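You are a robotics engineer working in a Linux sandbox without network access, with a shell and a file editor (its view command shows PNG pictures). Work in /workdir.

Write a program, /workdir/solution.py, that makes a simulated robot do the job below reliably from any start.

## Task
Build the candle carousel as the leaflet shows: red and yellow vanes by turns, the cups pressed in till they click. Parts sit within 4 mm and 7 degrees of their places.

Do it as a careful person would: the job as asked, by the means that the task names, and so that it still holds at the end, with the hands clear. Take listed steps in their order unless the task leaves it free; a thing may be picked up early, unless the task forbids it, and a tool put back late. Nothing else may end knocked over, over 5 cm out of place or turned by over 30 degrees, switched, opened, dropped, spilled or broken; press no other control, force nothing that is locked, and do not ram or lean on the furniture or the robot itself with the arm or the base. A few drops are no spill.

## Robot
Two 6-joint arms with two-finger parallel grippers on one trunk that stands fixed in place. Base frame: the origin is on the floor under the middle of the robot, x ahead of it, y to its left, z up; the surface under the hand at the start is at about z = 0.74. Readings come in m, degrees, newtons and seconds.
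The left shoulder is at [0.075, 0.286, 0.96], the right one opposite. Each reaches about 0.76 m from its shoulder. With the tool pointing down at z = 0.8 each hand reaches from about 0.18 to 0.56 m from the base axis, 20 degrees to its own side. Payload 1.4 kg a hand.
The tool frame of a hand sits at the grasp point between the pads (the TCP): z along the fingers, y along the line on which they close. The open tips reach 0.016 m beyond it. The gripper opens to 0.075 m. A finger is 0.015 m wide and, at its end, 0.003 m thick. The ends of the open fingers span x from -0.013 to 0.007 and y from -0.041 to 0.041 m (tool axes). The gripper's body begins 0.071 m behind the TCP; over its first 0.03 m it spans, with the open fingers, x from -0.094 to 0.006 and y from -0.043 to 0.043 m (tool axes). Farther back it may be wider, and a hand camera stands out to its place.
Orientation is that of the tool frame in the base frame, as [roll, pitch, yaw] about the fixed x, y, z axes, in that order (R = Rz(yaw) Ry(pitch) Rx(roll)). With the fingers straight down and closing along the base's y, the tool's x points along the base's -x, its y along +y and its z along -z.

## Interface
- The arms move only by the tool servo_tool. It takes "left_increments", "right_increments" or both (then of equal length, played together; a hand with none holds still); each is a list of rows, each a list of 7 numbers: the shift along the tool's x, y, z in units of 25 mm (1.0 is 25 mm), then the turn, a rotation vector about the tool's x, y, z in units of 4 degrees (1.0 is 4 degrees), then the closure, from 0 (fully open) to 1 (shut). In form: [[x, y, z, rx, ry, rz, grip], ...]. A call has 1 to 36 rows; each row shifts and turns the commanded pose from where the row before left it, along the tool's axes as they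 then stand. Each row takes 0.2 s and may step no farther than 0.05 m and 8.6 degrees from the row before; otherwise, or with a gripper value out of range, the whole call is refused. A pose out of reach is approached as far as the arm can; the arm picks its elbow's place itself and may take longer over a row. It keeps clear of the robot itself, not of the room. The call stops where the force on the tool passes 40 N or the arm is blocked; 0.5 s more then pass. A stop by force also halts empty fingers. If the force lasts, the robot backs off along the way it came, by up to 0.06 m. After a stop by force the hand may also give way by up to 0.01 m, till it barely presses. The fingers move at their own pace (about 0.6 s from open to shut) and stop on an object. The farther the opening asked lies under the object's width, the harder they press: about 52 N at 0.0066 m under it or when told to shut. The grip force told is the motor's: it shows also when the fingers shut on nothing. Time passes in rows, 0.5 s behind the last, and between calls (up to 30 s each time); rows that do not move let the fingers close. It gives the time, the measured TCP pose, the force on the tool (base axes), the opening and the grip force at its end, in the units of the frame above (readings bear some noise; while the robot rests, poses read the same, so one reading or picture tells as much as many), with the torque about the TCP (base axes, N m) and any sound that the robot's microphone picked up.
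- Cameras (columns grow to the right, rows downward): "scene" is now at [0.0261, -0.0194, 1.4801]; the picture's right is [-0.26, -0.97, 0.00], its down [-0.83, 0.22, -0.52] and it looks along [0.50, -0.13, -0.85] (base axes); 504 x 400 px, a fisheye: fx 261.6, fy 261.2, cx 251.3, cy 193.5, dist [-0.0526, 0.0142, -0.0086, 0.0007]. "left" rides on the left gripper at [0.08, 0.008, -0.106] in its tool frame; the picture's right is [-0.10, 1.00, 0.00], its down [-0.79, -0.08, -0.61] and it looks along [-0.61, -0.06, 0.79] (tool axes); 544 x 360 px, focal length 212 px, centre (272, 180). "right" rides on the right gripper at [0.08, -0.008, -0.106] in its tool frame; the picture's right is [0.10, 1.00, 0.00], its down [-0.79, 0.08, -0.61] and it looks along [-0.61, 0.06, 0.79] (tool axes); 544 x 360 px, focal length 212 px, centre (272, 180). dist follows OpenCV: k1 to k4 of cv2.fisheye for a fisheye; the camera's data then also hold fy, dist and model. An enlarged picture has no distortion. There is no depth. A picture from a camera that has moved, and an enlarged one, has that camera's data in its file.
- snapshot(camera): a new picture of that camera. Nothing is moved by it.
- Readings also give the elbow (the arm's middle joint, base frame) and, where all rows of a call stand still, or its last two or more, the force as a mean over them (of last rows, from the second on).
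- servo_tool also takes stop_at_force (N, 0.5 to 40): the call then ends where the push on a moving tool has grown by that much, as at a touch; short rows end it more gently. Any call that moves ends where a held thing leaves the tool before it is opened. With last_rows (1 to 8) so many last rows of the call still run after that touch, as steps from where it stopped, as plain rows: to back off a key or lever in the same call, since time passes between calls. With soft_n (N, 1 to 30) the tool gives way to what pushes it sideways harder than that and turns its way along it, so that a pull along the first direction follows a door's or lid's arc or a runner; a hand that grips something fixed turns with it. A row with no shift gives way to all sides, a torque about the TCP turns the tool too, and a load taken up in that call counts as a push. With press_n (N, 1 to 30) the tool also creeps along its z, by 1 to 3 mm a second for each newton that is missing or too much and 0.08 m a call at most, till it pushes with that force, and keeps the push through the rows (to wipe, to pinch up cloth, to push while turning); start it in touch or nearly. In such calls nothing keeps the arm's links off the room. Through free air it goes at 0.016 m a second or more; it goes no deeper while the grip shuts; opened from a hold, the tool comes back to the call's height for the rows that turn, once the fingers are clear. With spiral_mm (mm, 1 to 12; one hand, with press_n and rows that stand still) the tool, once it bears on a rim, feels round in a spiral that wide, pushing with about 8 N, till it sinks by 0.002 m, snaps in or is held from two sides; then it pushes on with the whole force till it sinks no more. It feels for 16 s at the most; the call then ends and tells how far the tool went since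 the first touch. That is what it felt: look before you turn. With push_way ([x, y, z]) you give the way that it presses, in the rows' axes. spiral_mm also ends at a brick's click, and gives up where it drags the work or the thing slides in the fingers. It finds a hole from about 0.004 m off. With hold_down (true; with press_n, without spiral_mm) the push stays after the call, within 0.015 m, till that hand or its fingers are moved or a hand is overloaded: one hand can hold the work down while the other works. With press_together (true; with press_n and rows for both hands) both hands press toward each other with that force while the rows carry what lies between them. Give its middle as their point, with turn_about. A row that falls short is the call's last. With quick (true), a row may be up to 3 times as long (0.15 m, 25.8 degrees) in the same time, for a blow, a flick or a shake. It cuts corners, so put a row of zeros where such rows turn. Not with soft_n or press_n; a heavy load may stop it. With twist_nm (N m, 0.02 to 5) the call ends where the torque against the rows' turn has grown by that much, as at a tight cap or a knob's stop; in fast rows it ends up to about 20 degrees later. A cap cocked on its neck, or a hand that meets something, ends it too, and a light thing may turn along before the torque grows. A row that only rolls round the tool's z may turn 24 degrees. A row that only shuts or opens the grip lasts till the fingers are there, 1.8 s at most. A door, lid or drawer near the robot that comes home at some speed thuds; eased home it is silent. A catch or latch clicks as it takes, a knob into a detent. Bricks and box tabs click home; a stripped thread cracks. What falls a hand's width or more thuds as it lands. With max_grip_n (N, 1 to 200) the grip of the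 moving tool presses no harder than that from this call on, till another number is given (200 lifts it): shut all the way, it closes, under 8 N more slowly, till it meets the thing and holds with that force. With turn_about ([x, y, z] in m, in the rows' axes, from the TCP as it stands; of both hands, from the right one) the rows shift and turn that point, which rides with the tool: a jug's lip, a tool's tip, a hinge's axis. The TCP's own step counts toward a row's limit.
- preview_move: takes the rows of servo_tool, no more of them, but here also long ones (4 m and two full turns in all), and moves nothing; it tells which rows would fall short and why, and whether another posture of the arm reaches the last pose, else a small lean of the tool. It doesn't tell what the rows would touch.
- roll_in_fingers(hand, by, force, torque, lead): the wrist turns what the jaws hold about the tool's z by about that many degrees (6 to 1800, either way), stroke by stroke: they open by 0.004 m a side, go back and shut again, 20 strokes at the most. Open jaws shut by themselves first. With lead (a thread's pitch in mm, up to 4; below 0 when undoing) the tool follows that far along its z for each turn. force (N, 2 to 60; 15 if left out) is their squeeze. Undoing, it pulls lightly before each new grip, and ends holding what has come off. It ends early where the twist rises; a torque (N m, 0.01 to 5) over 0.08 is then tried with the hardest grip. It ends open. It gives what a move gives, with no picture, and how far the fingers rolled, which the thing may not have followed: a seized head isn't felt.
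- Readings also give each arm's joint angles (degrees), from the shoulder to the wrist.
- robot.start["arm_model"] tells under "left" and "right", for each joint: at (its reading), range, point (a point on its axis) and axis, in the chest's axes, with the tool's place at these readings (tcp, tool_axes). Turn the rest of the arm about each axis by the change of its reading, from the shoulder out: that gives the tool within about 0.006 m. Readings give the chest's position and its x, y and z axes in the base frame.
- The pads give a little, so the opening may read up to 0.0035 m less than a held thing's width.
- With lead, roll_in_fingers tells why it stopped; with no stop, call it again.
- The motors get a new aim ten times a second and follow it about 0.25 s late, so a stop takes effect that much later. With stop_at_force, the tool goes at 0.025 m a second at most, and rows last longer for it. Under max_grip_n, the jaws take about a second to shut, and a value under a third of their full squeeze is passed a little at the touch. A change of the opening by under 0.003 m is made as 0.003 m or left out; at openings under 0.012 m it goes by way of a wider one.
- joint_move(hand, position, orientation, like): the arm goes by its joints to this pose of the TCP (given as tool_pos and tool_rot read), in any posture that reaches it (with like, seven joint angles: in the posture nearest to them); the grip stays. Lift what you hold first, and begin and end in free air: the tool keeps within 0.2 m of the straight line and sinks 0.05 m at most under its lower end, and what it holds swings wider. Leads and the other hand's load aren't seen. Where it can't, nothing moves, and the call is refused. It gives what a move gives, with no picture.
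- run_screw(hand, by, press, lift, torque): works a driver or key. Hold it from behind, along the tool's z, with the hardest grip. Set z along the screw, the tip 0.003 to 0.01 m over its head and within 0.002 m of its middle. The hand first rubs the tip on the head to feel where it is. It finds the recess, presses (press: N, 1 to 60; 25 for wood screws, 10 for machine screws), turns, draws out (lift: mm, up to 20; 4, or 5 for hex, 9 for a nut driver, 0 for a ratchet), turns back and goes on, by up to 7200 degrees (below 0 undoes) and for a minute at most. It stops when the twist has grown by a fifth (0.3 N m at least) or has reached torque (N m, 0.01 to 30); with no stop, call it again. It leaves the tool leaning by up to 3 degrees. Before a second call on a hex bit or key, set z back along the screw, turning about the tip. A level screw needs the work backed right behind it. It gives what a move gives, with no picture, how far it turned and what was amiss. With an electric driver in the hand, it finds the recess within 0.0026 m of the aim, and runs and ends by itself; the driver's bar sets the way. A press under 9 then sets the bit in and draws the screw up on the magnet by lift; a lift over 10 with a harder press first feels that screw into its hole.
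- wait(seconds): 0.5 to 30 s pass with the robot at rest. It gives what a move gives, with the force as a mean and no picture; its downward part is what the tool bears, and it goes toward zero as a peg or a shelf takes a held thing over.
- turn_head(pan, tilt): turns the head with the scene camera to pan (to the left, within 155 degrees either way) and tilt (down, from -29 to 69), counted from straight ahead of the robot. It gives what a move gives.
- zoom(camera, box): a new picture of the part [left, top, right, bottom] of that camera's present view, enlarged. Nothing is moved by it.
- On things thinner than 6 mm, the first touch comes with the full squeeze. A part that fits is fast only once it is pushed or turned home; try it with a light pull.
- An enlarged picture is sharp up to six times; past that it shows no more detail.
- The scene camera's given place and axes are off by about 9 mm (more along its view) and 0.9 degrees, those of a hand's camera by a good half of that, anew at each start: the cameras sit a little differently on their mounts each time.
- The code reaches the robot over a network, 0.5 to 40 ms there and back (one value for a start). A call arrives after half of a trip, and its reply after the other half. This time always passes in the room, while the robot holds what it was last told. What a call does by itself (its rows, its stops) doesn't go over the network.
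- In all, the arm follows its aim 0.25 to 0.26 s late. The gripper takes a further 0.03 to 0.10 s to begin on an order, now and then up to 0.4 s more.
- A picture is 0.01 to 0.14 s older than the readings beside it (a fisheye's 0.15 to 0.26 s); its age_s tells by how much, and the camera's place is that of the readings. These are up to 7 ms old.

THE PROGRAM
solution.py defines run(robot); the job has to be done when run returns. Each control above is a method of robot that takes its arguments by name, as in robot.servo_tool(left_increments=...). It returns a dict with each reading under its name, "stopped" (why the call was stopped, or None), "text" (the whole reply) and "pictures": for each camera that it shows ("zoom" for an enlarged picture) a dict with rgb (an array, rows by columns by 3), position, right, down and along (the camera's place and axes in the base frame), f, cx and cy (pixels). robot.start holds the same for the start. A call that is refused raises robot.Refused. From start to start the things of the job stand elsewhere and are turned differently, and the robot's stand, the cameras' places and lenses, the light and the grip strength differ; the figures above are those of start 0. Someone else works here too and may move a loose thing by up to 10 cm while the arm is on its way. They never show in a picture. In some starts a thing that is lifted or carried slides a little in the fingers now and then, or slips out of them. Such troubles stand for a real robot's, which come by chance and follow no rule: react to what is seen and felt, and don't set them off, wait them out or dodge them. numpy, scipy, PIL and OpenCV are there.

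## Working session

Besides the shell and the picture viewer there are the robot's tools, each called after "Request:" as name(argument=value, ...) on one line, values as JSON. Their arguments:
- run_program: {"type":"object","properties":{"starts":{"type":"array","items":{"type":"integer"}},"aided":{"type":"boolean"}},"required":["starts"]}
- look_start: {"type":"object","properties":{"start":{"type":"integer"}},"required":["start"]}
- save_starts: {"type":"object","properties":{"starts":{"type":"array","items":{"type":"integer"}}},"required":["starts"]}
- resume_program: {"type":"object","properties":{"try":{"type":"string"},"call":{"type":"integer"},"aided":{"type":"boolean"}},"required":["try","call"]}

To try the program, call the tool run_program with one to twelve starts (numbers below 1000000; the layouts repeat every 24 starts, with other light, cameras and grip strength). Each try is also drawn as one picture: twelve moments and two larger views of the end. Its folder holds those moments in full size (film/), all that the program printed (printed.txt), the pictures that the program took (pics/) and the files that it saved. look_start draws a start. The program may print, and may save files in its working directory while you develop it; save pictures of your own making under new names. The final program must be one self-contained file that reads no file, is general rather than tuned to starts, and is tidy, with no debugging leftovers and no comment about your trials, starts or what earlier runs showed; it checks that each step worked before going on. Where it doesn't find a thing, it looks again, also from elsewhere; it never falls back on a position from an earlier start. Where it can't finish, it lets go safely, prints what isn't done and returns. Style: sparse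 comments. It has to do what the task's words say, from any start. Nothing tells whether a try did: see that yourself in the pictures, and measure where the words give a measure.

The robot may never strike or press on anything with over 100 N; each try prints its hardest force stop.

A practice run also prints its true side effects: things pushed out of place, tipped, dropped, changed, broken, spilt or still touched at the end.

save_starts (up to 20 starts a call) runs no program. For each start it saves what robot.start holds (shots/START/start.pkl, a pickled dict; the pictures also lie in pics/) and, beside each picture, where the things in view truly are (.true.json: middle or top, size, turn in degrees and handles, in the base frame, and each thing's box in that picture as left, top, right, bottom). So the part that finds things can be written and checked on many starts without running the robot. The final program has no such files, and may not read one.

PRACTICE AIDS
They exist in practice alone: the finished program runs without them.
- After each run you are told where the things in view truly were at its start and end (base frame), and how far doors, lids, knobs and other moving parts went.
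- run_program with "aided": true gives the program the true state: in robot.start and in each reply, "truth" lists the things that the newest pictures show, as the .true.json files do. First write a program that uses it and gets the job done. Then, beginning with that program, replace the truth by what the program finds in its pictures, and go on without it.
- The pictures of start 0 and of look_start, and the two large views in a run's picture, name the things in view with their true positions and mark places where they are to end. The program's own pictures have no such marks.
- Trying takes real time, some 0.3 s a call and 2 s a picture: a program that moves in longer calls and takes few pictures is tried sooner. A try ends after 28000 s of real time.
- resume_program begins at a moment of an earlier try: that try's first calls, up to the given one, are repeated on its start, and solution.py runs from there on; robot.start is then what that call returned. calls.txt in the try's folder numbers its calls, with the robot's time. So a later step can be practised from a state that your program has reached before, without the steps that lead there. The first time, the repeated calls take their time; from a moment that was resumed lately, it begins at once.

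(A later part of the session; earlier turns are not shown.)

```bash
cd /workdir && cat src/a_geom.py src/b_parts.py
```

```text
"""Builds the candle carousel: turntable, pumpkins, cups, candles, hub, red vanes, yellow vanes."""
import collections
import contextlib
import functools
import itertools

import cv2
import numpy as np
from scipy.sparse.csgraph import dijkstra
from scipy.spatial.distance import cdist
from scipy.spatial.transform import Rotation

MM = 1e-3
TABLE_Z = 0.74
UP = np.array([0.0, 0.0, 1.0])
HANDS = ("left", "right")


# ---------------------------------------------------------------- rigid motions

def unit(v):
    v = np.asarray(v, float)
    return v / (np.linalg.norm(v, axis=-1, keepdims=True) + 1e-12)


def cross(a, b):
    a, b = np.asarray(a), np.asarray(b)
    return a[..., [1, 2, 0]] * b[..., [2, 0, 1]] - a[..., [2, 0, 1]] * b[..., [1, 2, 0]]


def skew(v):
    return np.array([[0, -v[2], v[1]], [v[2], 0, -v[0]], [-v[1], v[0], 0.0]])


def exp_rot(v):
    return cv2.Rodrigues(np.array(v, float))[0]


def log_rot(R):
    v = 0.5 * np.array([R[2, 1] - R[1, 2], R[0, 2] - R[2, 0], R[1, 0] - R[0, 1]])
    s, c = np.linalg.norm(v), 0.5 * (np.trace(R) - 1)
    if c < -0.9:
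        return Rotation.from_matrix(R).as_rotvec()
    return v * (np.arctan2(s, c) / s if s > 1e-9 else 1.0)


def frame(p=(0, 0, 0), R=None):
    T = np.eye(4)
    T[:3, 3] = p
    if R is not None:
        T[:3, :3] = R
    return T


def turn(axis, degrees):
    axis = np.eye(3)["xyz".index(axis)] if isinstance(axis, str) else unit(axis)
    return frame(R=exp_rot(axis * np.radians(degrees)))


def shift(x=0.0, y=0.0, z=0.0):
    return frame((x, y, z))


def inv(T):
    return frame(-T[:3, :3].T @ T[:3, 3], T[:3, :3].T)


def apply(T, P):
    return np.asarray(P) @ T[:3, :3].T + T[:3, 3]


def nudge(T, d):
    """T shifted by d[:3] and turned about its own origin by d[3:], both in the outer axes."""
    return frame(T[:3, 3] + d[:3], exp_rot(d[3:]) @ T[:3, :3])


def gap(A, B):
    """The nudge that takes B to A."""
    return np.concatenate([A[:3, 3] - B[:3, 3], log_rot(A[:3, :3] @ B[:3, :3].T)])


def angle(a, b):
    return float(np.degrees(np.arccos(np.clip(unit(a) @ unit(b), -1, 1))))


def swing(a, b):
    """The shortest rotation that takes direction a to direction b."""
    axis = cross(unit(a), unit(b))
    if np.linalg.norm(axis) < 1e-9:
        axis = cross(a, [0.48, 0.6, 0.64])
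    return exp_rot(unit(axis) * np.radians(angle(a, b)))


def heading(v):
    return float(np.degrees(np.arctan2(v[1], v[0])))


def wrap(degrees, period=360.0):
    return (degrees + period / 2) % period - period / 2


def spread(mm, degrees):
    """Information matrix of a pose known to so many mm and degrees."""
    s = np.concatenate([np.broadcast_to(mm, 3) * MM, np.radians(np.broadcast_to(degrees, 3))])
    return np.diag(1 / s ** 2)


# ---------------------------------------------------------------- solids

class Outline:
    """Signed distance to a plane polygon, from a table."""

    def __init__(self, polygon):
        self.lo = polygon.min(0) - 0.004
        self.hi = polygon.max(0) + 0.004
        self.cell = max(0.2 * MM, (self.hi - self.lo).max() / 700)
        mask = np.zeros(np.ceil((self.hi - self.lo) / self.cell).astype(int)[::-1] + 2, np.uint8)
        cv2.fillPoly(mask, [np.round((polygon - self.lo) / self.cell * 16).astype(np.int32)], 1, shift=4)
        self.table = self.cell * (cv2.distanceTransform(1 - mask, cv2.DIST_L2, 5)
                                  - cv2.distanceTransform(mask, cv2.DIST_L2, 5) + mask)

    def __call__(self, x, y):
        cx, cy = np.clip(x, self.lo[0], self.hi[0]), np.clip(y, self.lo[1], self.hi[1])
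        d = self.table[((cy - self.lo[1]) / self.cell + 0.5).astype(int), ((cx - self.lo[0]) / self.cell + 0.5).astype(int)]
        out = np.hypot(x - cx, y - cy)
        return np.where(out > 0, np.maximum(np.hypot(out, d), out + 0.004), d)


class Solid:
    """Vertices, and edges with the normals of their two faces; a sharp edge shows also inside the silhouette."""
    outline, rough = None, 0.15 * MM

    def finish(self, paint, vertices, edges, first, second, sharp, place=None):
        self.paint = paint
        self.place = np.eye(4) if place is None else place
        self.back = inv(self.place)
        R = self.place[:3, :3]
        self.vertices = apply(self.place, vertices)
        self.edges, self.sharp = np.array(edges), np.array(sharp, bool)
        self.first, self.second = np.array(first) @ R.T, np.array(second) @ R.T

    def seen_edges(self, eye):
        """Edges that face the eye, and for those on the silhouette the outward normal."""
        ray = eye - self.vertices[self.edges].mean(1)
        a, b = (self.first * ray).sum(1) > 0, (self.second * ray).sum(1) > 0
        keep = (a != b) | (self.sharp & a)
        return np.nonzero(keep)[0], ((self.first + self.second) * (a != b)[:, None])[keep]

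    def skin(self, spacing):
        ends = self.vertices[self.edges]
        n = int(np.linalg.norm(ends[:, 1] - ends[:, 0], axis=1).max() / spacing * 2) + 2
        t = np.linspace(0, 1, n)[:, None, None]
        P = (ends[:, 0] * (1 - t) + ends[:, 1] * t).reshape(-1, 3)
        return P[np.unique(np.round(P / spacing).astype(int), axis=0, return_index=True)[1]]


class Lathe(Solid):
    """A profile of (radius, height, sharp) in mm, from the axis below to the axis above, true to `rough` mm."""

    def __init__(self, paint, profile, sides=48, rough=0.15):
        profile, self.rough = np.array(profile, float), rough * MM
        self.profile = p = profile[:, :2] * MM
        step = np.diff(p, axis=0)
        normal = unit(np.c_[step[:, 1], -step[:, 0]])
        phi = np.arange(sides) * 2 * np.pi / sides

        def around(rz, at):
            return np.c_[rz[0] * np.cos(at), rz[0] * np.sin(at), np.full(sides, rz[1])]

        k, half = np.arange(sides), np.pi / sides
        edges, first, second, sharp = [], [], [], []
        for i in range(len(p) - 1):
            edges.append(np.c_[i * sides + k, (i + 1) * sides + k])
            first.append(around(normal[i], phi - half))
            second.append(around(normal[i], phi + half))
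            sharp += [False] * sides
            if i:
                edges.append(np.c_[i * sides + k, i * sides + (k + 1) % sides])
                first.append(around(normal[i - 1], phi + half))
                second.append(around(normal[i], phi + half))
                sharp += [profile[i, 2] > 0] * sides
        self.finish(paint, np.vstack([around(rz, phi) for rz in p]), np.vstack(edges), np.vstack(first),
                    np.vstack(second), sharp)

    def distance(self, P):
        if self.outline is None:
            self.outline = Outline(np.vstack([self.profile, self.profile[::-1] * [-1, 1]]))
        return self.outline(np.hypot(P[..., 0], P[..., 1]), P[..., 2])


class Plate(Solid):
    """An anticlockwise polygon in mm with a thickness, set at a place."""

    def __init__(self, paint, polygon, thickness, place=None, sharp=True):
        self.polygon = p = np.array(polygon, float) * MM
        self.half = thickness * MM / 2
        n = len(p)
        step = np.roll(p, -1, 0) - p
        side = unit(np.c_[step[:, 1], -step[:, 0], np.zeros(n)])
        before, top = np.roll(side, 1, 0), np.tile(UP, (n, 1))
        k = np.arange(n)
        corners = (side * before).sum(1) < 0.5
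        self.finish(paint, np.vstack([np.c_[p, np.full(n, z)] for z in (-self.half, self.half)]),
                    np.vstack([np.c_[k, (k + 1) % n], n + np.c_[k, (k + 1) % n], np.c_[k, k + n]]),
                    np.vstack([side, side, side]), np.vstack([-top, top, before]),
                    np.concatenate([np.full(2 * n, sharp), corners & sharp]), place)

    def distance(self, P):
        if self.outline is None:
            self.outline = Outline(self.polygon)
        P = apply(self.back, P)
        a, b = self.outline(P[..., 0], P[..., 1]), np.abs(P[..., 2]) - self.half
        return np.hypot(np.maximum(a, 0), np.maximum(b, 0)) + np.minimum(np.maximum(a, b), 0)


class Finger(Solid):
    """Sections of (z, front x, back x, thickness) in mm from root to tip; the inner face lies at y = side * inner."""

    def __init__(self, sections, inner, side):
        self.sections, self.inner, self.side = np.array(sections, float) * MM, inner, side
        rings = np.array([[(xf, inner, z), (xf, inner + t, z), (xb, inner + t, z), (xb, inner, z)]
                          for z, xf, xb, t in self.sections])
        faces = unit(cross(np.roll(rings, -1, 1)[:-1] - rings[:-1], rings[1:] - rings[:-1]))
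        faces = np.concatenate([faces, np.tile(UP, (1, 4, 1))])
        edges, first, second = [], [], []
        for i, k in itertools.product(range(len(rings) - 1), range(4)):
            edges += [(4 * i + k, 4 * i + 4 + k), (4 * i + 4 + k, 4 * i + 4 + (k + 1) % 4)]
            first += [faces[i, k]] * 2
            second += [faces[i, k - 1], faces[i + 1, k]]
        flip = np.array([1, side, 1])
        self.finish("hand", rings.reshape(-1, 3) * flip, edges, first * flip, second * flip, [False] * len(edges))

    def distance(self, P):
        x, y, z = P[..., 0], P[..., 1] * self.side - self.inner, P[..., 2]
        front, back, thick = (np.interp(z, self.sections[:, 0], self.sections[:, i]) for i in (1, 2, 3))
        d = np.array([np.maximum(x - front, 0.7 * (back - x)), np.maximum(-y, 0.93 * (y - thick)),
                      np.maximum(z - self.sections[-1, 0], self.sections[0, 0] - z)])
        return np.sqrt((np.maximum(d, 0) ** 2).sum(0)) + np.minimum(d.max(0), 0)


class Mouths(Solid):
    """Rims of holes in a top face, as anticlockwise polygons in mm."""

    def __init__(self, polygons, z):
        n = len(polygons[0])
        k = np.arange(n)
        self.vertices = np.vstack([np.c_[p, np.full(n, z)] for p in polygons]) * MM
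        self.edges = np.vstack([i * n + np.c_[k, (k + 1) % n] for i in range(len(polygons))])
        self.paint = "hole"

    def seen_edges(self, eye):
        keep = np.nonzero(unit(eye - self.vertices[self.edges[:, 0]])[:, 2] > 0.2)[0]
        step = self.vertices[self.edges[keep, 1]] - self.vertices[self.edges[keep, 0]]
        return keep, cross(step, UP)


class Shape:
    def __init__(self, solids, mouths=()):
        self.solids = list(solids)
        self.drawn = self.solids + list(mouths)
        corners = np.vstack([s.vertices for s in self.solids])
        self.centre = (corners.min(0) + corners.max(0)) / 2
        self.half = (corners.max(0) - corners.min(0)) / 2
        self.radius = np.linalg.norm(corners - self.centre, axis=1).max()
        self.skins = {}

    def distance(self, P):
        return np.min([s.distance(P) for s in self.solids], axis=0)

    def skin(self, spacing):
        if spacing not in self.skins:
            self.skins[spacing] = np.vstack([s.skin(spacing) for s in self.solids])
        return self.skins[spacing]

    def blocks(self, eye, P, skip=1.5 * MM, depth=0.25 * MM):
        """Which points are hidden from the eye by this shape."""
        length = np.linalg.norm(eye - P, axis=1)
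        ray = (eye - P) / length[:, None]
        mid = ((self.centre - P) * ray).sum(1)
        half = np.sqrt(np.maximum(self.radius ** 2 - ((self.centre - P) ** 2).sum(1) + mid ** 2, 0))
        t, end = np.maximum(mid - half, skip), np.minimum(mid + half, length)
        hidden = np.zeros(len(P), bool)
        live = np.nonzero(t < end)[0]
        for step in range(40):
            if not len(live):
                break
            d = self.distance(P[live] + ray[live] * t[live, None])
            hidden[live[d < -depth]] = True
            t[live] += np.maximum(d, (0.8 + 0.06 * step) * MM)
            live = live[(d >= -depth) & (t[live] < end[live])]
        return hidden


def circle(x, y, r, sides=24):
    phi = np.arange(sides) * 2 * np.pi / sides
    return np.c_[x + r * np.cos(phi), y + r * np.sin(phi)]


def oblong(x, y, length, width):
    return np.array([[-1, -1], [1, -1], [1, 1], [-1, 1]]) * [length / 2, width / 2] + [x, y]


def ring_of(polygon, count):
    return [polygon @ turn("z", 360 * i / count)[:2, :2].T for i in range(count)]


# ---------------------------------------------------------------- the kit, in mm; a part's origin is its foot

def rounded(length, width, r):
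    corners = ((1, 1), (-1, 1), (-1, -1), (1, -1))
    return np.vstack([circle(sx * (length / 2 - r), sy * (width / 2 - r), r, 16)[np.arange(4 * i, 4 * i + 5) % 16]
                      for i, (sx, sy) in enumerate(corners)])


def board(length, width, holes, radius):
    return Shape([Plate("wood", rounded(length, width, 9.5), 20, shift(z=0.01))],
                 [Mouths([circle(holes, y, radius) for y in (-75, 0, 75)], 20)])


def row_of(x, z):
    return [shift(x * MM, y * MM, z * MM) for y in (-75, 0, 75)]


def around(x, z, count):
    return [turn("z", 360 * i / count) @ shift(x * MM, 0, z * MM) for i in range(count)]


LEAF_SIDE = [(0, 7.8), (1.2, 12), (3, 13.8), (5.5, 14.1), (10, 12.7), (14.5, 11.6), (17.5, 12.6), (21, 17.2), (23.5, 21),
             (26, 21.9), (29, 20.3), (33, 17.5), (36.5, 17.2), (40, 19.7), (43, 22.7), (45.5, 23.9), (48, 22.9),
             (52, 18.9), (56, 16), (60, 16.2), (65, 17.7), (68, 17.3), (71, 13.8), (74.5, 6), (78, 0.9), (82, 1.1)]
LEAF = shift(26.6 * MM, 0, 27.2 * MM) @ turn("x", -30.5)


def vane(colour):
    stem = [(-3.8, 0), (3.8, 0), (4.6, 0.9), (4.6, 14.2), (18.2, 14.2), (36, 23.1), (36, 30.8), (-5.9, 30.9), (-5.9, 14.2),
            (-4.6, 14.2), (-4.6, 0.9)]
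    leaf = [(x, -y) for x, y in LEAF_SIDE] + [(85.6, 0)] + LEAF_SIDE[::-1]
    return Shape([Plate("wood", stem, 4.8, turn("x", 90)), Plate(colour, leaf, 1.5, LEAF, sharp=False)])


BASE = Shape([Lathe("wood", [(0, 3, 0), (122, 3, 0), (122, 20, 1), (0, 20, 0)], 96),
              Lathe("metal", [(0, 20, 0), (8.15, 20, 1), (8.15, 23.4, 1), (2.8, 23.4, 0), (2.8, 91, 0), (0.8, 98, 0),
                              (0, 98, 0)], 24)],
             [Mouths(ring_of(circle(96.1, 0, 5.5), 3), 20)])
TURNTABLE = Shape([Lathe("green", [(0, 0, 0), (61, 0, 1), (61, 12, 1), (0, 12, 0)]),
                   Lathe("wood", [(0, 12, 0), (10.6, 12, 1), (10.3, 87, 0), (11.6, 95, 0), (10.3, 101, 0), (10, 159.3, 0),
                                  (8.5, 164, 0), (11, 170.3, 0), (11, 175.2, 1), (6, 175.2, 1), (6, 189.3, 0), (4.8, 191.2, 1),
                                  (0, 191.2, 0)], rough=0.25)],
                  [Mouths(ring_of(circle(41, 0, 4.7), 3), 12)])
PUMPKIN = Shape([Lathe("orange", [(0, 15, 0), (10, 15, 0), (12.9, 17, 0), (15.2, 21, 0), (16.3, 25, 0), (16.3, 29, 0),
                                  (15.6, 33, 0), (13.4, 37, 0), (10.5, 39.4, 0), (7, 40, 0), (0, 38, 0)], 24, 0.7),
                 Lathe("wood", [(0, 0, 0), (3.2, 0, 0), (4, 1, 0), (4, 11.2, 0), (11, 11.2, 1), (11, 15.2, 1), (0, 15.2, 0)]),
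                 Lathe("stalk", [(0, 38, 0), (2.9, 39, 0), (1.7, 45, 0), (0, 48, 0)], 12, 1.2)])
CUP = Shape([Lathe("brass", [(0, 0, 0), (4.2, 0, 0), (5, 1.2, 0), (5, 11, 0), (16.7, 11, 0), (19, 13.6, 1), (12, 15.6, 1),
                             (12, 34.6, 1), (9.3, 34.6, 1), (8.35, 33.6, 1), (8.35, 18.6, 1), (0, 18.6, 0)])])
CANDLE = Shape([Lathe("wax", [(0, 0, 0), (7.2, 0, 0), (8, 1, 0), (8, 72.5, 0), (7.2, 73.7, 1), (0, 74, 0)], 32),
                Lathe("wick", [(0, 74, 0), (0.6, 74, 0), (0.6, 82, 0), (0, 82, 0)], 6)])
HUB = Shape([Lathe("wood", [(0, 0, 0), (29, 0, 0), (29, 16.6, 1), (0, 16.6, 0)]),
             Lathe("dark", [(0, 16.6, 0), (9.6, 16.6, 1), (7, 21, 0), (10.9, 26, 0), (10.9, 30, 0), (9, 31, 0),
                            (8.4, 39.7, 0), (0.3, 48, 0), (0, 48, 0)], 24, 0.3)],
            [Mouths(ring_of(oblong(20.6, 0, 9.3, 5.3), 6), 16.6)])
LEAFLET = Shape([Plate("paper", [(0, 0), (175, 0), (175, 260), (148, 260)], 424, turn("x", 90))])
BOARDS = {board(200, 220, -75, 5.3): {"cup": row_of(-75, 9.5), "candle": row_of(-17, 6), "vane": row_of(36, 6)},
          board(120, 200, -34.6, 4.2): {"pumpkin": row_of(-34.6, 9.3), "vane": row_of(27, 6)}}


class Kind:
    """`paint` finds it, in a patch of at least `area` mm2 about `spot`. It lies at one of the `rests`, given as roll and
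    pitch, or near one of the `leanings`; a turn by `period` about its axis doesn't show."""

    def __init__(self, name, shape, count, paint, area, spot, rests, leanings, period=None):
        self.name, self.shape, self.count, self.paint, self.area = name, shape, count, paint, area
        self.spot, self.period, self.family = np.array(spot) * MM, period, name.split()[-1]
        self.rests, self.leanings = ([r if np.ndim(r) else (r, 0) for r in rolls] for rolls in (rests, leanings))


VANE_LIES = ([(41, 10.5), (53, 6)],
             [(0, 0), (25, 5), (85, 5), (120, 0), (150, 0), (180, 0), (-144, 0), (-90, 0), (-45, 10), (30, -15), (60, -15),
              (100, -15), (-120, -15), (-170, -15)])
KINDS = {k.name: k for k in (
    Kind("turntable", TURNTABLE, 1, "green", 2500, (0, 0, 12), (0, 106), (), 120),
    Kind("pumpkin", PUMPKIN, 3, "orange", 250, (0, 0, 28), (0, 72), (100, 138)),
    Kind("cup", CUP, 3, "brass", 200, (0, 0, 19), (0, 42, 108, 180), (25, 75)),
    Kind("candle", CANDLE, 3, "white", 150, (0, 0, 55), (0, 90), (75, 105)),
    Kind("hub", HUB, 1, "wood", 700, (0, 0, 14), (0, 90, 132), (), 60),
    Kind("red vane", vane("red"), 3, "red", 200, (68, 0, 28), *VANE_LIES),
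    Kind("yellow vane", vane("yellow"), 3, "yellow", 200, (68, 0, 28), *VANE_LIES))}

FINGER = [(-30, 9.1, -37.2, 12.8), (-13.2, 8.5, -27.3, 6.5), (16, 6.8, -6, 2.55)]
FINGER_ROOT = [(-70, 9, -94, 28), (-58, 8.5, -88, 24), (-48, 8.5, -62, 20)]
FULL_OPENING = 0.075


def fingers(opening, whole=False):
    return Shape([Finger(FINGER_ROOT * whole + FINGER, opening / 2 + 0.7 * MM, side) for side in (1, -1)])


# ---------------------------------------------------------------- colours

WOOD_RGB, TABLE_RGB = np.array([200, 168, 124]), np.array([128, 97, 76])
# From pale to deep, as log(red / green) and log(green / blue), and the width of that band.
TINTS = {"wood": (0.13, 0.24, 0.25, 0.55, 0.06), "yellow": (0.17, 0.5, 0.28, 1.35, 0.065),
         "orange": (0.45, 0.44, 0.76, 1.42, 0.1), "red": (0.42, 0.0, 1.25, 0.25, 0.12),
         "green": (-0.05, 0.25, -0.16, 0.65, 0.08), "brass": (0.15, 0.6, 0.6, 1.7, 0.17),
         "white": (0.0, 0.02, 0.08, 0.15, 0.06), "wax": (0.0, 0.02, 0.18, 0.27, 0.05),
         "paper": (-0.02, -0.08, 0.04, 0.02, 0.07), "stalk": (0.15, 0.3, 0.4, 0.5, 0.1)}


def tint(paint, rgb, slack=1.0):
    """How well the colours pass for that paint, from 0 to 1."""
    u0, v0, u1, v1, width = TINTS[paint]
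    c = np.log(rgb + 4)
    u, v, du, dv = c[..., 0] - c[..., 1] - u0, c[..., 1] - c[..., 2] - v0, u1 - u0, v1 - v0
    t = np.clip((u * du + v * dv) / (du * du + dv * dv), 0, 1)
    return 1 / (1 + (((u - t * du) ** 2 + (v - t * dv) ** 2) / (slack * width) ** 2) ** 2)


def plausible(paint, inner, outer, rim):
    """How likely an edge with these colours on its two sides is one of that paint."""
    if paint == "hole":
        return (inner.sum(-1) < 0.85 * outer.sum(-1)) * 1.0
    if paint == "hand":
        grey = np.abs(inner[..., 0] - inner[..., 2]) < 15 + 0.25 * inner[..., 0]
        return np.where(inner.sum(-1) < outer.sum(-1), 1.0, 0.3) * np.where(grey, 1.0, 0.3)
    if paint not in TINTS:
        return np.ones(inner.shape[:2])
    mine, beyond = tint(paint, inner, 1.3), tint(paint, outer)
    if paint == "brass":
        mine = np.maximum(mine, inner[..., 0] > 225)
    if paint == "wood":
        return 0.35 + 0.65 * np.where(rim, mine, np.maximum(mine, beyond))
    return (0.15 + 0.85 * np.where(rim, mine, np.maximum(mine, beyond))) * (1 - 0.4 * beyond * rim)
```

```bash
cd /workdir && cat src/j_grips.py
```

```text
# ---------------------------------------------------------------- ways to hold a part

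BACK, HOVER = 0.055, 0.02
SPARES = (0.016, 0.009)
CRANK_COST, HANDOVER_COST, STOP_COST = 0.35, 0.7, 0.5
TIP = np.array([0, 0, 0.01])
STEADY_ELBOW = -52
# Where the fingertips push the carousel round: mm from its axis, mm over the part's foot, degrees behind the part.
LEVERS = {"vane": [(73, 15, 30), (93, 15, 28)], "pumpkin": [(48, 30, 48)]}
# Ways to turn a lying vane: the point that is pushed and the one it turns about, heights of the fingertips in mm,
# the sense (1 where the fingers come against an overhang, not up a slope) and a cost.
SLEWS = [((8, 0, 20), (80, 0, 27), (10, 14, 18), 1, 0.0), ((85, 0, 27), (3, 0, 8), (10, 14), 1, 0.3),
         ((6, 0, 20), (80, 0, 27), (9, 12.5), -1, 0.6)]


def pinch(point, closing, pointing, depth):
    """The part's pose in the tool frame when the pads meet it at the point, `depth` mm beyond the TCP."""
    R = np.array([cross(closing, pointing), closing, pointing]).T
    return inv(frame((np.array(point) - depth * np.array(pointing)) * MM, R))


def fan(first, second, degrees):
    return [np.cos(a) * np.array(first) + np.sin(a) * np.array(second) for a in np.radians(degrees)]


def round_pinches(spots, leans=range(0, 181, 10), rolls=(0, 180), depths=(2, 9)):
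    return [(pinch((0, 0, z), closing, way, depth), 2 * r, cost + 0.02 * depth + 1.2 * abs(closing[2]))
            for z, r, cost in spots for way in fan(-UP, (1, 0, 0), leans)
            for closing in fan((0, 1, 0), cross(way, (0, 1, 0)), rolls) for depth in depths]


def vane_pinches():
    x, y, z = LEAF[:3, :3].T
    on_leaf, circuit = (lambda *p: apply(LEAF, np.array(p) * MM) / MM), range(0, 360, 10)
    across, in_stem = (0, 1, 0), fan((1, 0, 0), UP, circuit)
    spots = [((4, 0, 24), across, in_stem, 4.8, (6, 11), 0.0), ((14, 0, 24), across, in_stem, 4.8, (6, 11), 0.0),
             ((8, 0, 27), across, in_stem, 4.8, (11,), 0.3),
             ((15, 0, 22.5), UP, fan((1, 0, 0), across, circuit), 16.7, (11, 12.5), 0.5),
             (on_leaf(28, 0, 0), z, fan(x, y, circuit), 1.5, (3, 10), 0.0),
             (on_leaf(46, 0, 0), z, fan(x, y, circuit), 1.5, (3, 10), 0.1),
             (on_leaf(64, 0, 0), z, fan(x, y, circuit), 1.5, (3,), 0.3)]
    return [(pinch(point, side * np.array(closing), way, depth), width, cost + 0.02 * depth)
            for point, closing, ways, width, depths, cost in spots for way in ways for side in (1, -1) for depth in depths]


def touches_pads_alone(shape, hold, width):
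    P, (balls, radii) = apply(hold, shape.skin(0.0025)), hand_balls(0.0, "left")
    palm = slice(2 * len(FINGER_BALLS), None)
    ajar = fingers(min(width + SPARES[1], FULL_OPENING), True)
    return (fingers(width, True).distance(P).min() > -0.2 * MM
            and (shape.distance(apply(inv(hold), balls[palm])) - radii[palm]).min() > 0.012
            and ajar.distance(P + np.array([0, 0.008, 0.016, 0.03])[:, None, None] * UP).min() > 0.0025)


def spins_of(kind):
    """The turns about a part's axis that make no difference to a grip."""
    return turns(2, np.arange(0, 360, 360 if kind.family == "vane" else 10))


class Grips:
    """Ways to hold a kind of part; in the fingers it may turn out to lie askew by `flare` radians."""

    def __init__(self, kind, pinches, flare=0.05):
        self.holds, self.widths, self.costs = (np.array(x) for x in zip(*pinches))
        self.spins, self.flare = spins_of(kind), flare


@functools.lru_cache(None)
def grips_of(kind, far):
    """With `far`, also the less sure grips that reach a little farther."""
    spots = {"turntable": [(50, 10.4, 0), (72, 10.4, 0), (120, 10.2, 0.4)], "pumpkin": [(27, 16.3, 0)],
             "cup": [(28, 12, 0), (13.6, 19, 0.6)], "candle": [(62, 8, 0), (42, 8, 0.1), (20, 8, 0.3)],
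             "hub": [(28, 10.9, 0), (11, 29, 0.2)]}.get(kind.name)
    pinches = round_pinches(spots) if spots else vane_pinches()
    if far and spots:
        pinches += round_pinches(spots, range(5, 180, 10), depths=(11,))
    if far and kind.name == "pumpkin":
        pinches += round_pinches([(27.5, 16.3, 0)], range(55, 71, 5), (-45, -30, 30, 45, 135, 150, 210, 225), (6, 10))
    return Grips(kind, [(hold, width * MM, cost) for hold, width, cost in pinches if touches_pads_alone(kind.shape, hold, width * MM)])


class Stance:
    """An arm's tool pose with a part held as `hold`; `opening` is how wide the fingers go to take it or let go,
    and `crank` how far the carousel has to be turned first."""

    def __init__(self, cost, arm, tool, hold, width, opening, grip=None, target=None):
        self.cost, self.arm, self.tool, self.hold, self.width, self.opening = cost, arm, tool, hold, width, opening
        self.grip, self.target, self.crank = grip, target, 0


def like_failures(arm, tools):
    """How many of the poses at which this arm had trouble each tool pose resembles."""
    return sum((np.linalg.norm(tools[:, :3, 3] - T[:3, 3], axis=1) < 0.02)
               & (np.linalg.norm(tools[:, :3, :3] - T[:3, :3], axis=(1, 2)) < 0.45) for T in arm.failures)


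def stance_costs(arm, tools, widths, rise, skip, flare, spares=SPARES):
    """What it costs to come to each tool pose along the fingers, and to go up from it by `rise`; and the opening."""
    ways = np.stack([tools, tools @ shift(z=-0.4 * BACK), tools @ shift(z=-BACK), tools, shift(z=0.5 * rise) @ tools,
                     shift(z=rise) @ tools, shift(z=-0.004) @ tools])
    q = arm.model.joints_for(ways)
    room = arm.model.room(q).min(0)
    costs, openings = np.full(len(tools), np.inf), np.zeros(len(tools))
    for n, spare in enumerate(spares):
        live = np.nonzero((room > 3) & (costs > 0.9))[0]
        wide, clear = np.minimum(widths + spare, FULL_OPENING), np.full(len(tools), FAR)
        for k in range(6):
            if len(live):
                found = arm.clearance(q[k, live], (wide if k < 3 else widths)[live], None, skip[k > 2], False, flare)
                clear[live] = np.minimum(clear[live], found)
                live = live[found > 0.5 * MM]
        cost = 0.004 / (clear[live] + 2 * MM) + 5 / room[live] + 0.4 * n
        better = live[cost < costs[live]]
        costs[live], openings[better] = np.minimum(costs[live], cost), wide[better]
    return costs + 0.5 * like_failures(arm, tools), openings


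def best_per_grip(arm, tools, grips, judge, most=900):
    """Of the tool poses given for each grip, the cheapest: (grip, which pose, cost, opening)."""
    room = arm.model.room(arm.model.joints_for(tools))
    rank = np.argsort(np.argsort(-room, axis=1), axis=1)
    i, j = np.nonzero(room > 3)
    order = np.argsort(rank[i, j] % 3 * 100 + rank[i, j], kind="stable")[:most]
    i, j = i[order], j[order]
    if not len(i):
        return []
    costs, openings = judge(tools[i, j], grips.widths[i], j)
    found = {i[k]: (i[k], j[k], costs[k] + grips.costs[i[k]], openings[k]) for k in np.argsort(-costs) if np.isfinite(costs[k])}
    return sorted(found.values(), key=lambda f: f[2])


ASKEW = np.array([shift(z=0.008) @ turn((np.cos(a), 0, np.sin(a)), degrees) @ shift(z=-0.008)
                  for degrees in (11, 22) for a in np.arange(8) * np.pi / 4])


def takes(arm, thing, grips):
    """Stances that take the thing; a vane that lies loose may be met askew, since the fingers turn it square."""
    rise = 0.03
    square = thing.pose @ grips.spins @ np.linalg.inv(grips.holds)[:, None]
    found = [Stance(cost, arm, square[i, j], inv(square[i, j]) @ thing.pose, grips.widths[i], opening, i, thing)
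             for i, j, cost, opening in best_per_grip(
                 arm, square, grips, lambda tools, widths, _: stance_costs(arm, tools, widths, rise, [[thing]] * 2, 0.015))]
    if thing.kind.family == "vane" and not thing.holder and not any(s.cost < 1.2 for s in found):
        def judge(tools, widths, j):
            costs, openings = stance_costs(arm, tools, widths, rise, [[], [thing]], 0.015, (0.02, 0.028, 0.014))
            return costs + 0.4 * (1 + j // 8), openings

        found += [Stance(cost, arm, square[i, 0] @ ASKEW[j], grips.holds[i], grips.widths[i], opening, i, thing)
                  for i, j, cost, opening in best_per_grip(arm, square @ ASKEW, grips, judge, 2000)]
    return found


def puts(arm, thing, grips, sockets):
    """Stances that fit the thing into one of the sockets; best where the arm has reach to spare, where its camera sees
    both peg and hole, and where it is stiff enough to press a cup in."""
    seats = np.array([s.pose() @ spin for s in sockets for spin in grips.spins])
    tools = seats @ np.linalg.inv(grips.holds)[:, None]

    def judge(tried, widths, j):
        costs, openings = stance_costs(arm, tried, widths, sockets[0].depth + HOVER, [[thing]] * 2, grips.flare)
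        costs = costs + np.clip(1 - arm.model.room(arm.model.joints_for(shift(0.012, 0, -0.004) @ tried)) / 8, 0, 1.5)
        rise = np.degrees(np.arcsin(unit((tried @ arm.mount)[:, :3, 3] - seats[j, :3, 3] - sockets[0].depth * UP)[:, 2]))
        if thing.name == "cup":
            bent = np.linalg.norm(arm.give(-20 * UP, arm.model.joints_for(tried), seats[j, :3, 3]), axis=-1)
            costs = costs + 0.1 * np.maximum(bent - 11, 0)
        return costs + 0.012 * np.maximum(np.abs(rise - 22) - 12, 0), openings

    return [Stance(cost, arm, tools[i, j], grips.holds[i], grips.widths[i], opening, i, sockets[j // len(grips.spins)])
            for i, j, cost, opening in best_per_grip(arm, tools, grips, judge, 1500)]


@functools.lru_cache(None)
def meeting_places(arm):
    """Tool poses in the free room between the arms, at which this one is well within its limits."""
    random = np.random.default_rng(0)
    T = np.tile(np.eye(4), (60000, 1, 1))
    T[:, :3, :3] = Rotation.from_quat(random.normal(size=(len(T), 4))).as_matrix()
    T[:, :3, 3] = random.uniform([0.25, -0.18, 0.86], [0.48, 0.18, 1.14], (len(T), 3))
    T = T[arm.model.room(arm.model.joints_for(T)) > 14]
    return T[arm.model.room(arm.model.joints_for(T @ shift(z=-BACK))) > 6][:5000]


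def hands_apart(giver, taker, across, widths):
    """The least gap between the hands while the taker, at `across` in the giver's frame, comes and the giver goes."""
    (mine, my_radii), (its, its_radii) = (hand_balls(np.array([w, w + SPARES[0]]), arm.hand)
                                          for arm, w in zip((giver, taker), widths))
    least = FAR
    for wide, back in ((0, 0), (1, 0), (1, 0.012), (1, 0.03), (1, BACK)):
        for a, b in ((mine[0], its[wide] - back * UP), (mine[wide] - back * UP, its[0])):
            least = min(least, (cdist(a, apply(across, b)) - my_radii[:, None] - its_radii).min())
            if least < 0.004:
                return least
    return least


def meet(thing, given, taken):
    """The cheapest place to hand the thing over, from the grip of one stance to that of the other: a stance for each."""
    giver, taker, best = given.arm, taken.arm, None
    for spin in spins_of(thing.kind)[::3]:
        across = given.hold @ spin @ inv(taken.hold)
        apart = hands_apart(giver, taker, across, (given.width, taken.width))
        if apart < 0.004:
            continue
        places = meeting_places(giver)
        room = taker.model.room(taker.model.joints_for(places @ across))
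        risk = 1.5 * (places[:, 2, 3] - 0.86) + 6 * np.maximum(0.34 - (places @ given.hold)[:, 0, 3], 0)
        risk = risk + like_failures(giver, places)
        picked = np.argsort(40 * risk - room)[:min(20, int((room > 8).sum()))]
        places, risk = places[picked], risk[picked]
        if not len(places):
            continue
        q = [arm.model.joints_for(np.stack([T, T @ shift(z=-BACK)])) for arm, T in ((giver, places), (taker, places @ across))]
        room = np.minimum(giver.model.room(q[0]), taker.model.room(q[1])).min(0)
        for k in np.nonzero(room > 6)[0]:
            clear = min(giver.clearance(q[0][:, k], given.width, (thing.shape, given.hold), [thing], False).min(),
                        taker.clearance(q[1][:, k], taken.width, None, [thing], False).min())
            cost = 0.003 / apart + 0.004 / max(clear, MM) + 5 / room[k] + 0.5 * risk[k]
            if clear > 0.02 and (best is None or cost < best[0].cost):
                (mine, my_radii), (its, its_radii) = giver.balls(q[0][0, k], given.width), taker.balls(q[1][:, k], taken.width)
                a, b = my_radii > 0.0135, its_radii > 0.0135
                if ball_gaps(its[:, b], its_radii[b], mine[a], my_radii[a]).min() > 0.035:
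                    best = [Stance(cost, s.arm, T, inv(T) @ places[k] @ given.hold, s.width, min(s.width + SPARES[0], FULL_OPENING))
                            for s, T in ((given, places[k]), (taken, places[k] @ across))]
                    break
    return best


class Stroke:
    """A turn of a thing about an upright axis, made by pushing with shut fingertips."""

    def __init__(self, thing, axis, degrees, way=None):
        self.thing, self.axis, self.degrees, self.sense, self.way = thing, axis, degrees, np.sign(degrees), way

    def turn(self, degrees):
        return frame(self.axis) @ turn("z", degrees) @ frame(-self.axis)

    def made(self, cell, degrees):
        return cell.supposing(self.thing, self.turn(degrees) @ self.thing.pose)

    def spot(self, toward, behind, radius, z):
        a = np.radians(heading(toward - self.axis) - self.sense * behind)
        return np.array([self.axis[0] + radius * np.cos(a), self.axis[1] + radius * np.sin(a), z])

    def arc(self, tools, degrees):
        """The tool poses with their tips carried round the axis."""
        tips, tools = (tools @ frame(TIP))[..., :3, 3], tools.copy()
        tools[..., :3, 3] += apply(self.turn(degrees), tips) - tips
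        return tools

    def play(self, cell, arm, tool, lever, degrees):
        """By how many degrees the fingers trail the lever once both have gone so far; None if they'd pass it."""
        balls, radii = hand_balls(0.0, arm.hand)
        tools = np.array([self.arc(tool, degrees + self.sense * a) for a in range(45)])
        with self.made(cell, degrees):
            gaps = (lever.shape.distance(carry(inv(lever.pose) @ tools, balls)) - radii).min(1)
        return self.sense * np.argmax(gaps < 0) if gaps.min() < -MM else None


def best_push(cell, stroke, spots, leans):
    """The stance from which shut fingers best make the stroke, or None; each spot to begin at is given with its lever."""
    degrees, found = stroke.degrees, []
    stations = [(0, BACK), (0, 0.4 * BACK), *((a, 0) for a in np.linspace(0, degrees, 6)), (degrees, 0.4 * BACK), (degrees, BACK)]
    for arm in [arm for arm in cell.arms if spots and not arm.load]:
        facing, (balls, radii) = turn("z", heading(stroke.axis - arm.model.root[:3, 3])), hand_balls(0.0, arm.hand)
        firsts = np.vstack([frame(spot) @ facing @ leans @ frame(-TIP) for _, spot in spots])
        tools = np.array([stroke.arc(firsts, turned) @ shift(z=-back) for turned, back in stations])
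        onward = unit(cross(UP, (tools[2:-2] @ frame(TIP))[..., :3, 3] - stroke.axis))
        q = arm.model.joints_for(tools)
        room = np.where((carry(firsts, balls)[..., 2] - radii).min(1) > TABLE_Z + 3 * MM, arm.model.room(q).min(0), 0)
        costs = 5 / np.maximum(room, 1) + np.abs((onward * firsts[:, :3, 2]).sum(-1)).mean(0) + 0.5 * like_failures(arm, firsts)
        live = np.array([i for i in np.argsort(costs) if room[i] > 5][:2 * len(leans)], int)
        clear = np.full(len(costs), FAR)
        for k, (turned, _) in enumerate(stations):
            if len(live):
                with stroke.made(cell, turned):
                    clear[live] = np.minimum(clear[live], arm.clearance(q[k, live], 0.0, mate=False, flare=0.04))
                live = live[clear[live] > 3 * MM]
        found += [(costs[i] + 0.006 / clear[i], arm, firsts[i], spots[i // len(leans)][0]) for i in live]
    for cost, arm, tool, lever in sorted(found, key=lambda f: f[0])[:20]:
        plays = [stroke.play(cell, arm, tool, lever, turned) for turned in (0, degrees / 2, degrees)]
        if None not in plays:
            return Stance(cost, arm, tool, None, 0.0, 0.0, target=(stroke, plays[-1]))
    return None


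@functools.lru_cache(None)
def some_leans(count, steepest, rolls_rarity):
    return np.array([leaning(yaw, lean, 130 * roll ** rolls_rarity)
                     for yaw, lean, roll in np.random.default_rng(0).uniform([-45, 0, -1], [45, steepest, 1], (count, 3))])


def best_crank(cell, family, degrees):
    """A stance that turns the places for that family of parts by so much, by a vane or a pumpkin; or None."""
    stroke = Stroke(cell.named("turntable", "set")[0], cell.base.pose[:3, 3], degrees)
    return best_push(cell, stroke, [(lever, stroke.spot(lever.pose[:3, 3], behind, radius * MM, lever.pose[2, 3] + height * MM))
                                    for lever in cell.named(family, "set") or cell.named("pumpkin", "set")
                                    for radius, height, behind in LEVERS[lever.kind.family]], some_leans(60, 60, 3))


def best_slew(cell, thing):
    """A stance that turns a vane on the table so that it is easier to take, or None."""
    def awkwardness(stroke, degrees):
        with stroke.made(cell, degrees):
            return min([s.cost for arm in cell.arms for s in takes(arm, thing, grips_of(thing.kind, False))] + [5])

    skin, found, now = apply(thing.pose, thing.shape.skin(0.008)), [], awkwardness(Stroke(thing, UP, 0), 0)
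    for way, degrees in itertools.product(SLEWS, (50, 80, 110, 140)):
        (end, pivot), (heights, sense, extra) = apply(thing.pose, np.array(way[:2]) * MM), way[2:]
        stroke = Stroke(thing, pivot, -degrees * sense * np.sign(thing.pose[2, 1]), way)
        P = np.array([apply(stroke.turn(a), skin) for a in np.linspace(0, stroke.degrees, 12)])
        room = np.min([t.shape.distance(apply(inv(t.pose), P)).min(-1) for t in cell.things if t is not thing], 0)
        if room.min() > min(room[0] - 0.002, 0.01) and P[..., 0].min() > 0.3 and np.abs(P[..., 1]).max() < 0.59:
            spots = [(thing, stroke.spot(end, behind, np.hypot(*(end - pivot)[:2]), TABLE_Z + height * MM))
                     for behind in (14, 22, 30, 38) for height in heights]
            stance = best_push(cell, stroke, spots, some_leans(700, 68, 1))
            after = np.mean([awkwardness(stroke, share * stroke.degrees) for share in (0.8, 1)]) if stance else now
            note("slew?", end, stroke.degrees, stance and stance.cost, now, after)  #D
            after += extra + 0.8 * cell.misses[way]
            if after < now - 0.3:
                found.append((after + 0.3 * stance.cost + degrees / 500, stance))
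    return min(found, key=lambda f: f[0])[1] if found else None


def best_fetch(cell, thing):
    """For a vane too far off to take: a stance from which the lower finger sweeps in under the raised edge of its leaf,
    turning that toward the robot; its target is the tool's way there and the pull that brings the vane nearer. Or None."""
    leaf, pivot, opening = thing.pose @ LEAF, apply(thing.pose, [0.003, 0, 0.008]), 0.026
    raised = unit(leaf[:3, 1] * [1, 1, 0]) * np.sign(leaf[2, 1])
    under = (apply(leaf, [0.045, 0, 0]) + 0.006 * raised) * [1, 1, 0] + (TABLE_Z + 0.003) * UP
    arm = cell.arms[int(under[1] < 0)]
    home = unit((arm.model.root[:3, 3] - under) * [1, 1, 0])
    sense, side = np.sign(cross(raised, under - pivot)[2]), np.sign(cross(home, raised)[2])
    stroke = Stroke(thing, pivot, sense * max((sense * (heading(home) - heading(raised)) + 50) % 360 - 95, 0))
    for length, bearing, lean, aside in itertools.product((0.11, 0.07), (0, 30, -30), (67, 63, 59), (0.045, 0.06)):
        toes = [under + aside * raised] + [apply(stroke.turn(a), under) for a in np.linspace(0, stroke.degrees, 4)]
        hand = leaning(heading(-home), lean, 90 * side) @ shift(0, side * (opening / 2 + 0.0033), -0.016)
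        tools = np.array([[frame(toe + short * home) @ hand for short in np.arange(0, 0.04, 0.003)] for toe in toes])
        q = arm.model.joints_for(tools)
        able = (arm.model.room(q) > 4) & (q[..., 2] > STEADY_ELBOW)
        if able[:, -1].all() and able[-1, 3]:
            way, pull = tools[np.arange(len(toes)), able.argmax(1)], length * apply(turn("z", bearing), home)
            q = arm.model.joints_for(np.array([way[0] @ shift(z=-BACK), *way]))
            drawn = arm.model.joints_for(np.array([shift(*(share * pull + 0.012 * UP)) @ way[-1] for share in (0, 0.5, 1)]))
            load = thing.shape, inv(way[-1]) @ stroke.turn(stroke.degrees) @ thing.pose
            if min(*arm.clearance(q[:2], opening, mate=False), *arm.clearance(q[2:], opening, None, [thing], False),
                   *arm.clearance(drawn, opening, load, [thing], False)) > 0.002:
                return Stance(0.0, arm, way[0], None, 0.0, opening, target=(thing, way, pull))
    return None


def ends_of(cell, arm, thing, grips, sockets, cranks):
    """For each grip the cheapest stance that fits the thing, with the carousel as it stands or turned."""
    found = puts(arm, thing, grips, sockets)
    for degrees in cranks:
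        with cell.turned(degrees):
            for stance in puts(arm, thing, grips, sockets):
                stance.cost, stance.crank = stance.cost + CRANK_COST * max(cell.strokes - 1, 1) + abs(degrees) / 500, degrees
                found.append(stance)
    return {s.grip: s for s in sorted(found, key=lambda s: -s.cost)}


def free_spots(cell, thing):
    """A few places on the table, apart from each other, with the most room around them."""
    P = np.array([(x, y, TABLE_Z + 0.015) for x in np.arange(0.34, 0.55, 0.02) for y in np.arange(-0.44, 0.45, 0.02)])
    room = np.min([t.shape.distance(apply(inv(t.pose), P)) for t in cell.things if t is not thing], 0)
    worth, spots = np.minimum(room, thing.shape.radius + 0.05) - 0.06 * np.abs(P[:, 1]), []
    for i in np.argsort(-worth):
        if room[i] > thing.shape.radius + 0.005 and all(np.linalg.norm(P[i] - spot) > 0.14 for spot in spots):
            spots.append(P[i])
    return spots[:4]


def resting_poses(cell, thing):
    poses = []
    for spot, (roll, pitch) in itertools.product(free_spots(cell, thing), thing.kind.rests):
        for yaw in range(0, 360, 360 if roll in (0, 180) else 40):
            pose = frame(spot) @ turn("z", yaw) @ turn("y", pitch) @ turn("x", roll) @ frame(-thing.shape.centre)
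            poses.append(lay(cell, thing.shape, pose, spot + UP))
    return poses


def low_stop(cell, arm):
    """A stance with the load and the hand as low over a free spot as they can be."""
    middle = apply(arm.hold, arm.load.shape.centre)
    tools = np.array([frame(spot + height * UP) @ leaning(heading(spot - arm.model.root[:3, 3]), lean, roll) @ frame(-middle)
                      for height in np.arange(-0.005, 0.2, 0.005) for spot in free_spots(cell, arm.load)
                      for lean in (10, 30, 50) for roll in (0, -45, 45)])
    for tool in tools[arm.model.room(arm.model.joints_for(tools)) > 5] if len(tools) else []:
        if arm.clearance(arm.model.joints_for(tool), arm.width + SPARES[0], arm.carried(), mate=False)[0] > 0.001:
            return Stance(0.0, arm, tool, arm.hold, arm.width, arm.width + SPARES[0])
    raise Trouble(f"there is no room to lay the {arm.load.name} down")


def held_grip(arm):
    return Grips(arm.load.kind, [(arm.hold, arm.width, 0.0)], 0.02)


class Route:
    """From a stance that takes a part to one that fits it, by way of a `meeting` of the hands or a `stop` on the table."""

    def __init__(self, cost=np.inf, start=None, end=None, meeting=None, stop=None):
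        self.cost, self.start, self.end, self.meeting, self.stop = cost, start, end, meeting, stop


def by_handover(cell, starts, ends, best):
    if min(s.cost for s in starts) + HANDOVER_COST + 1 > best.cost:
        return best
    pairs = sorted(((s.cost + e.cost + HANDOVER_COST, s, e) for s in starts for e in ends(cell.other(s.arm)).values()),
                   key=lambda p: p[0])
    if len(pairs) > 21:
        pairs = pairs[:20] + [pairs[i] for i in np.unique(np.geomspace(20, len(pairs) - 1, 250).astype(int))]
    for cost, start, end in pairs:
        if cost + 0.55 < best.cost:
            meeting = meet(start.target, start, end)
            if meeting and cost + meeting[0].cost < best.cost:
                best = Route(cost + meeting[0].cost, start, end, meeting=meeting)
    return best


def by_table(cell, grips, starts, ends, best):
    """Lays the part down where it can be taken better; failing that, anywhere."""
    if min(s.cost for s in starts) + STOP_COST + 2 > best.cost:
        return best
    thing = min(starts, key=lambda s: s.cost).target
    for pose in resting_poses(cell, thing):
        with cell.supposing(thing, pose):
            there = {arm: takes(arm, thing, grips) for arm in cell.arms}
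            onward = min([s.cost + ends(arm)[s.grip].cost for arm in cell.arms for s in there[arm] if s.grip in ends(arm)]
                         + [20 + cell.random.random()])
            stops = {(s.arm, s.grip): s for arm in cell.arms
                     for s in reversed(takes(arm, thing, held_grip(arm)) if arm.load is thing else there[arm])}
        for start in starts:
            stop = stops.get((start.arm, start.grip)) if start.target is thing else None
            if stop and start.cost + stop.cost + STOP_COST + onward < best.cost:
                best = Route(start.cost + stop.cost + STOP_COST + onward, start, stop=stop)
    return best


def best_route(cell, things, sockets):
    """The cheapest way to bring one of the things to a socket."""
    thing, grips, cranks = things[0], grips_of(things[0].kind, False), []
    if sockets and thing.kind.family in LEVERS:
        senses = [sense for sense in (1, -1) if best_crank(cell, thing.kind.family, 30 * sense)]
        most = {1: 360, 2: 260}.get(len(sockets), 160) // max(len(senses), 1)
        cranks = [sense * degrees for sense in senses for degrees in range(20, most + 1, 20)]

    @functools.lru_cache(None)
    def ends(arm, as_held=False):
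        return ends_of(cell, arm, thing, held_grip(arm) if as_held else grips, sockets, cranks) if sockets else {}

    starts = [Stance(0.0, arm, arm.pose(), arm.hold, arm.width, None, 0, thing) for arm in cell.arms if arm.load is thing]
    for far in (False, True):
        if not starts:
            grips = grips_of(thing.kind, far)
            starts = [s for t in things for arm in cell.arms for s in takes(arm, t, grips)]
    best = Route()
    for start in sorted(starts, key=lambda s: s.cost):
        end = start.cost + 0.3 < best.cost and ends(start.arm, start.arm.load is thing).get(start.grip)
        if end and start.cost + end.cost < best.cost:
            best = Route(start.cost + end.cost, start, end)
    return by_table(cell, grips, starts, ends, by_handover(cell, starts, ends, best)) if starts else best
```

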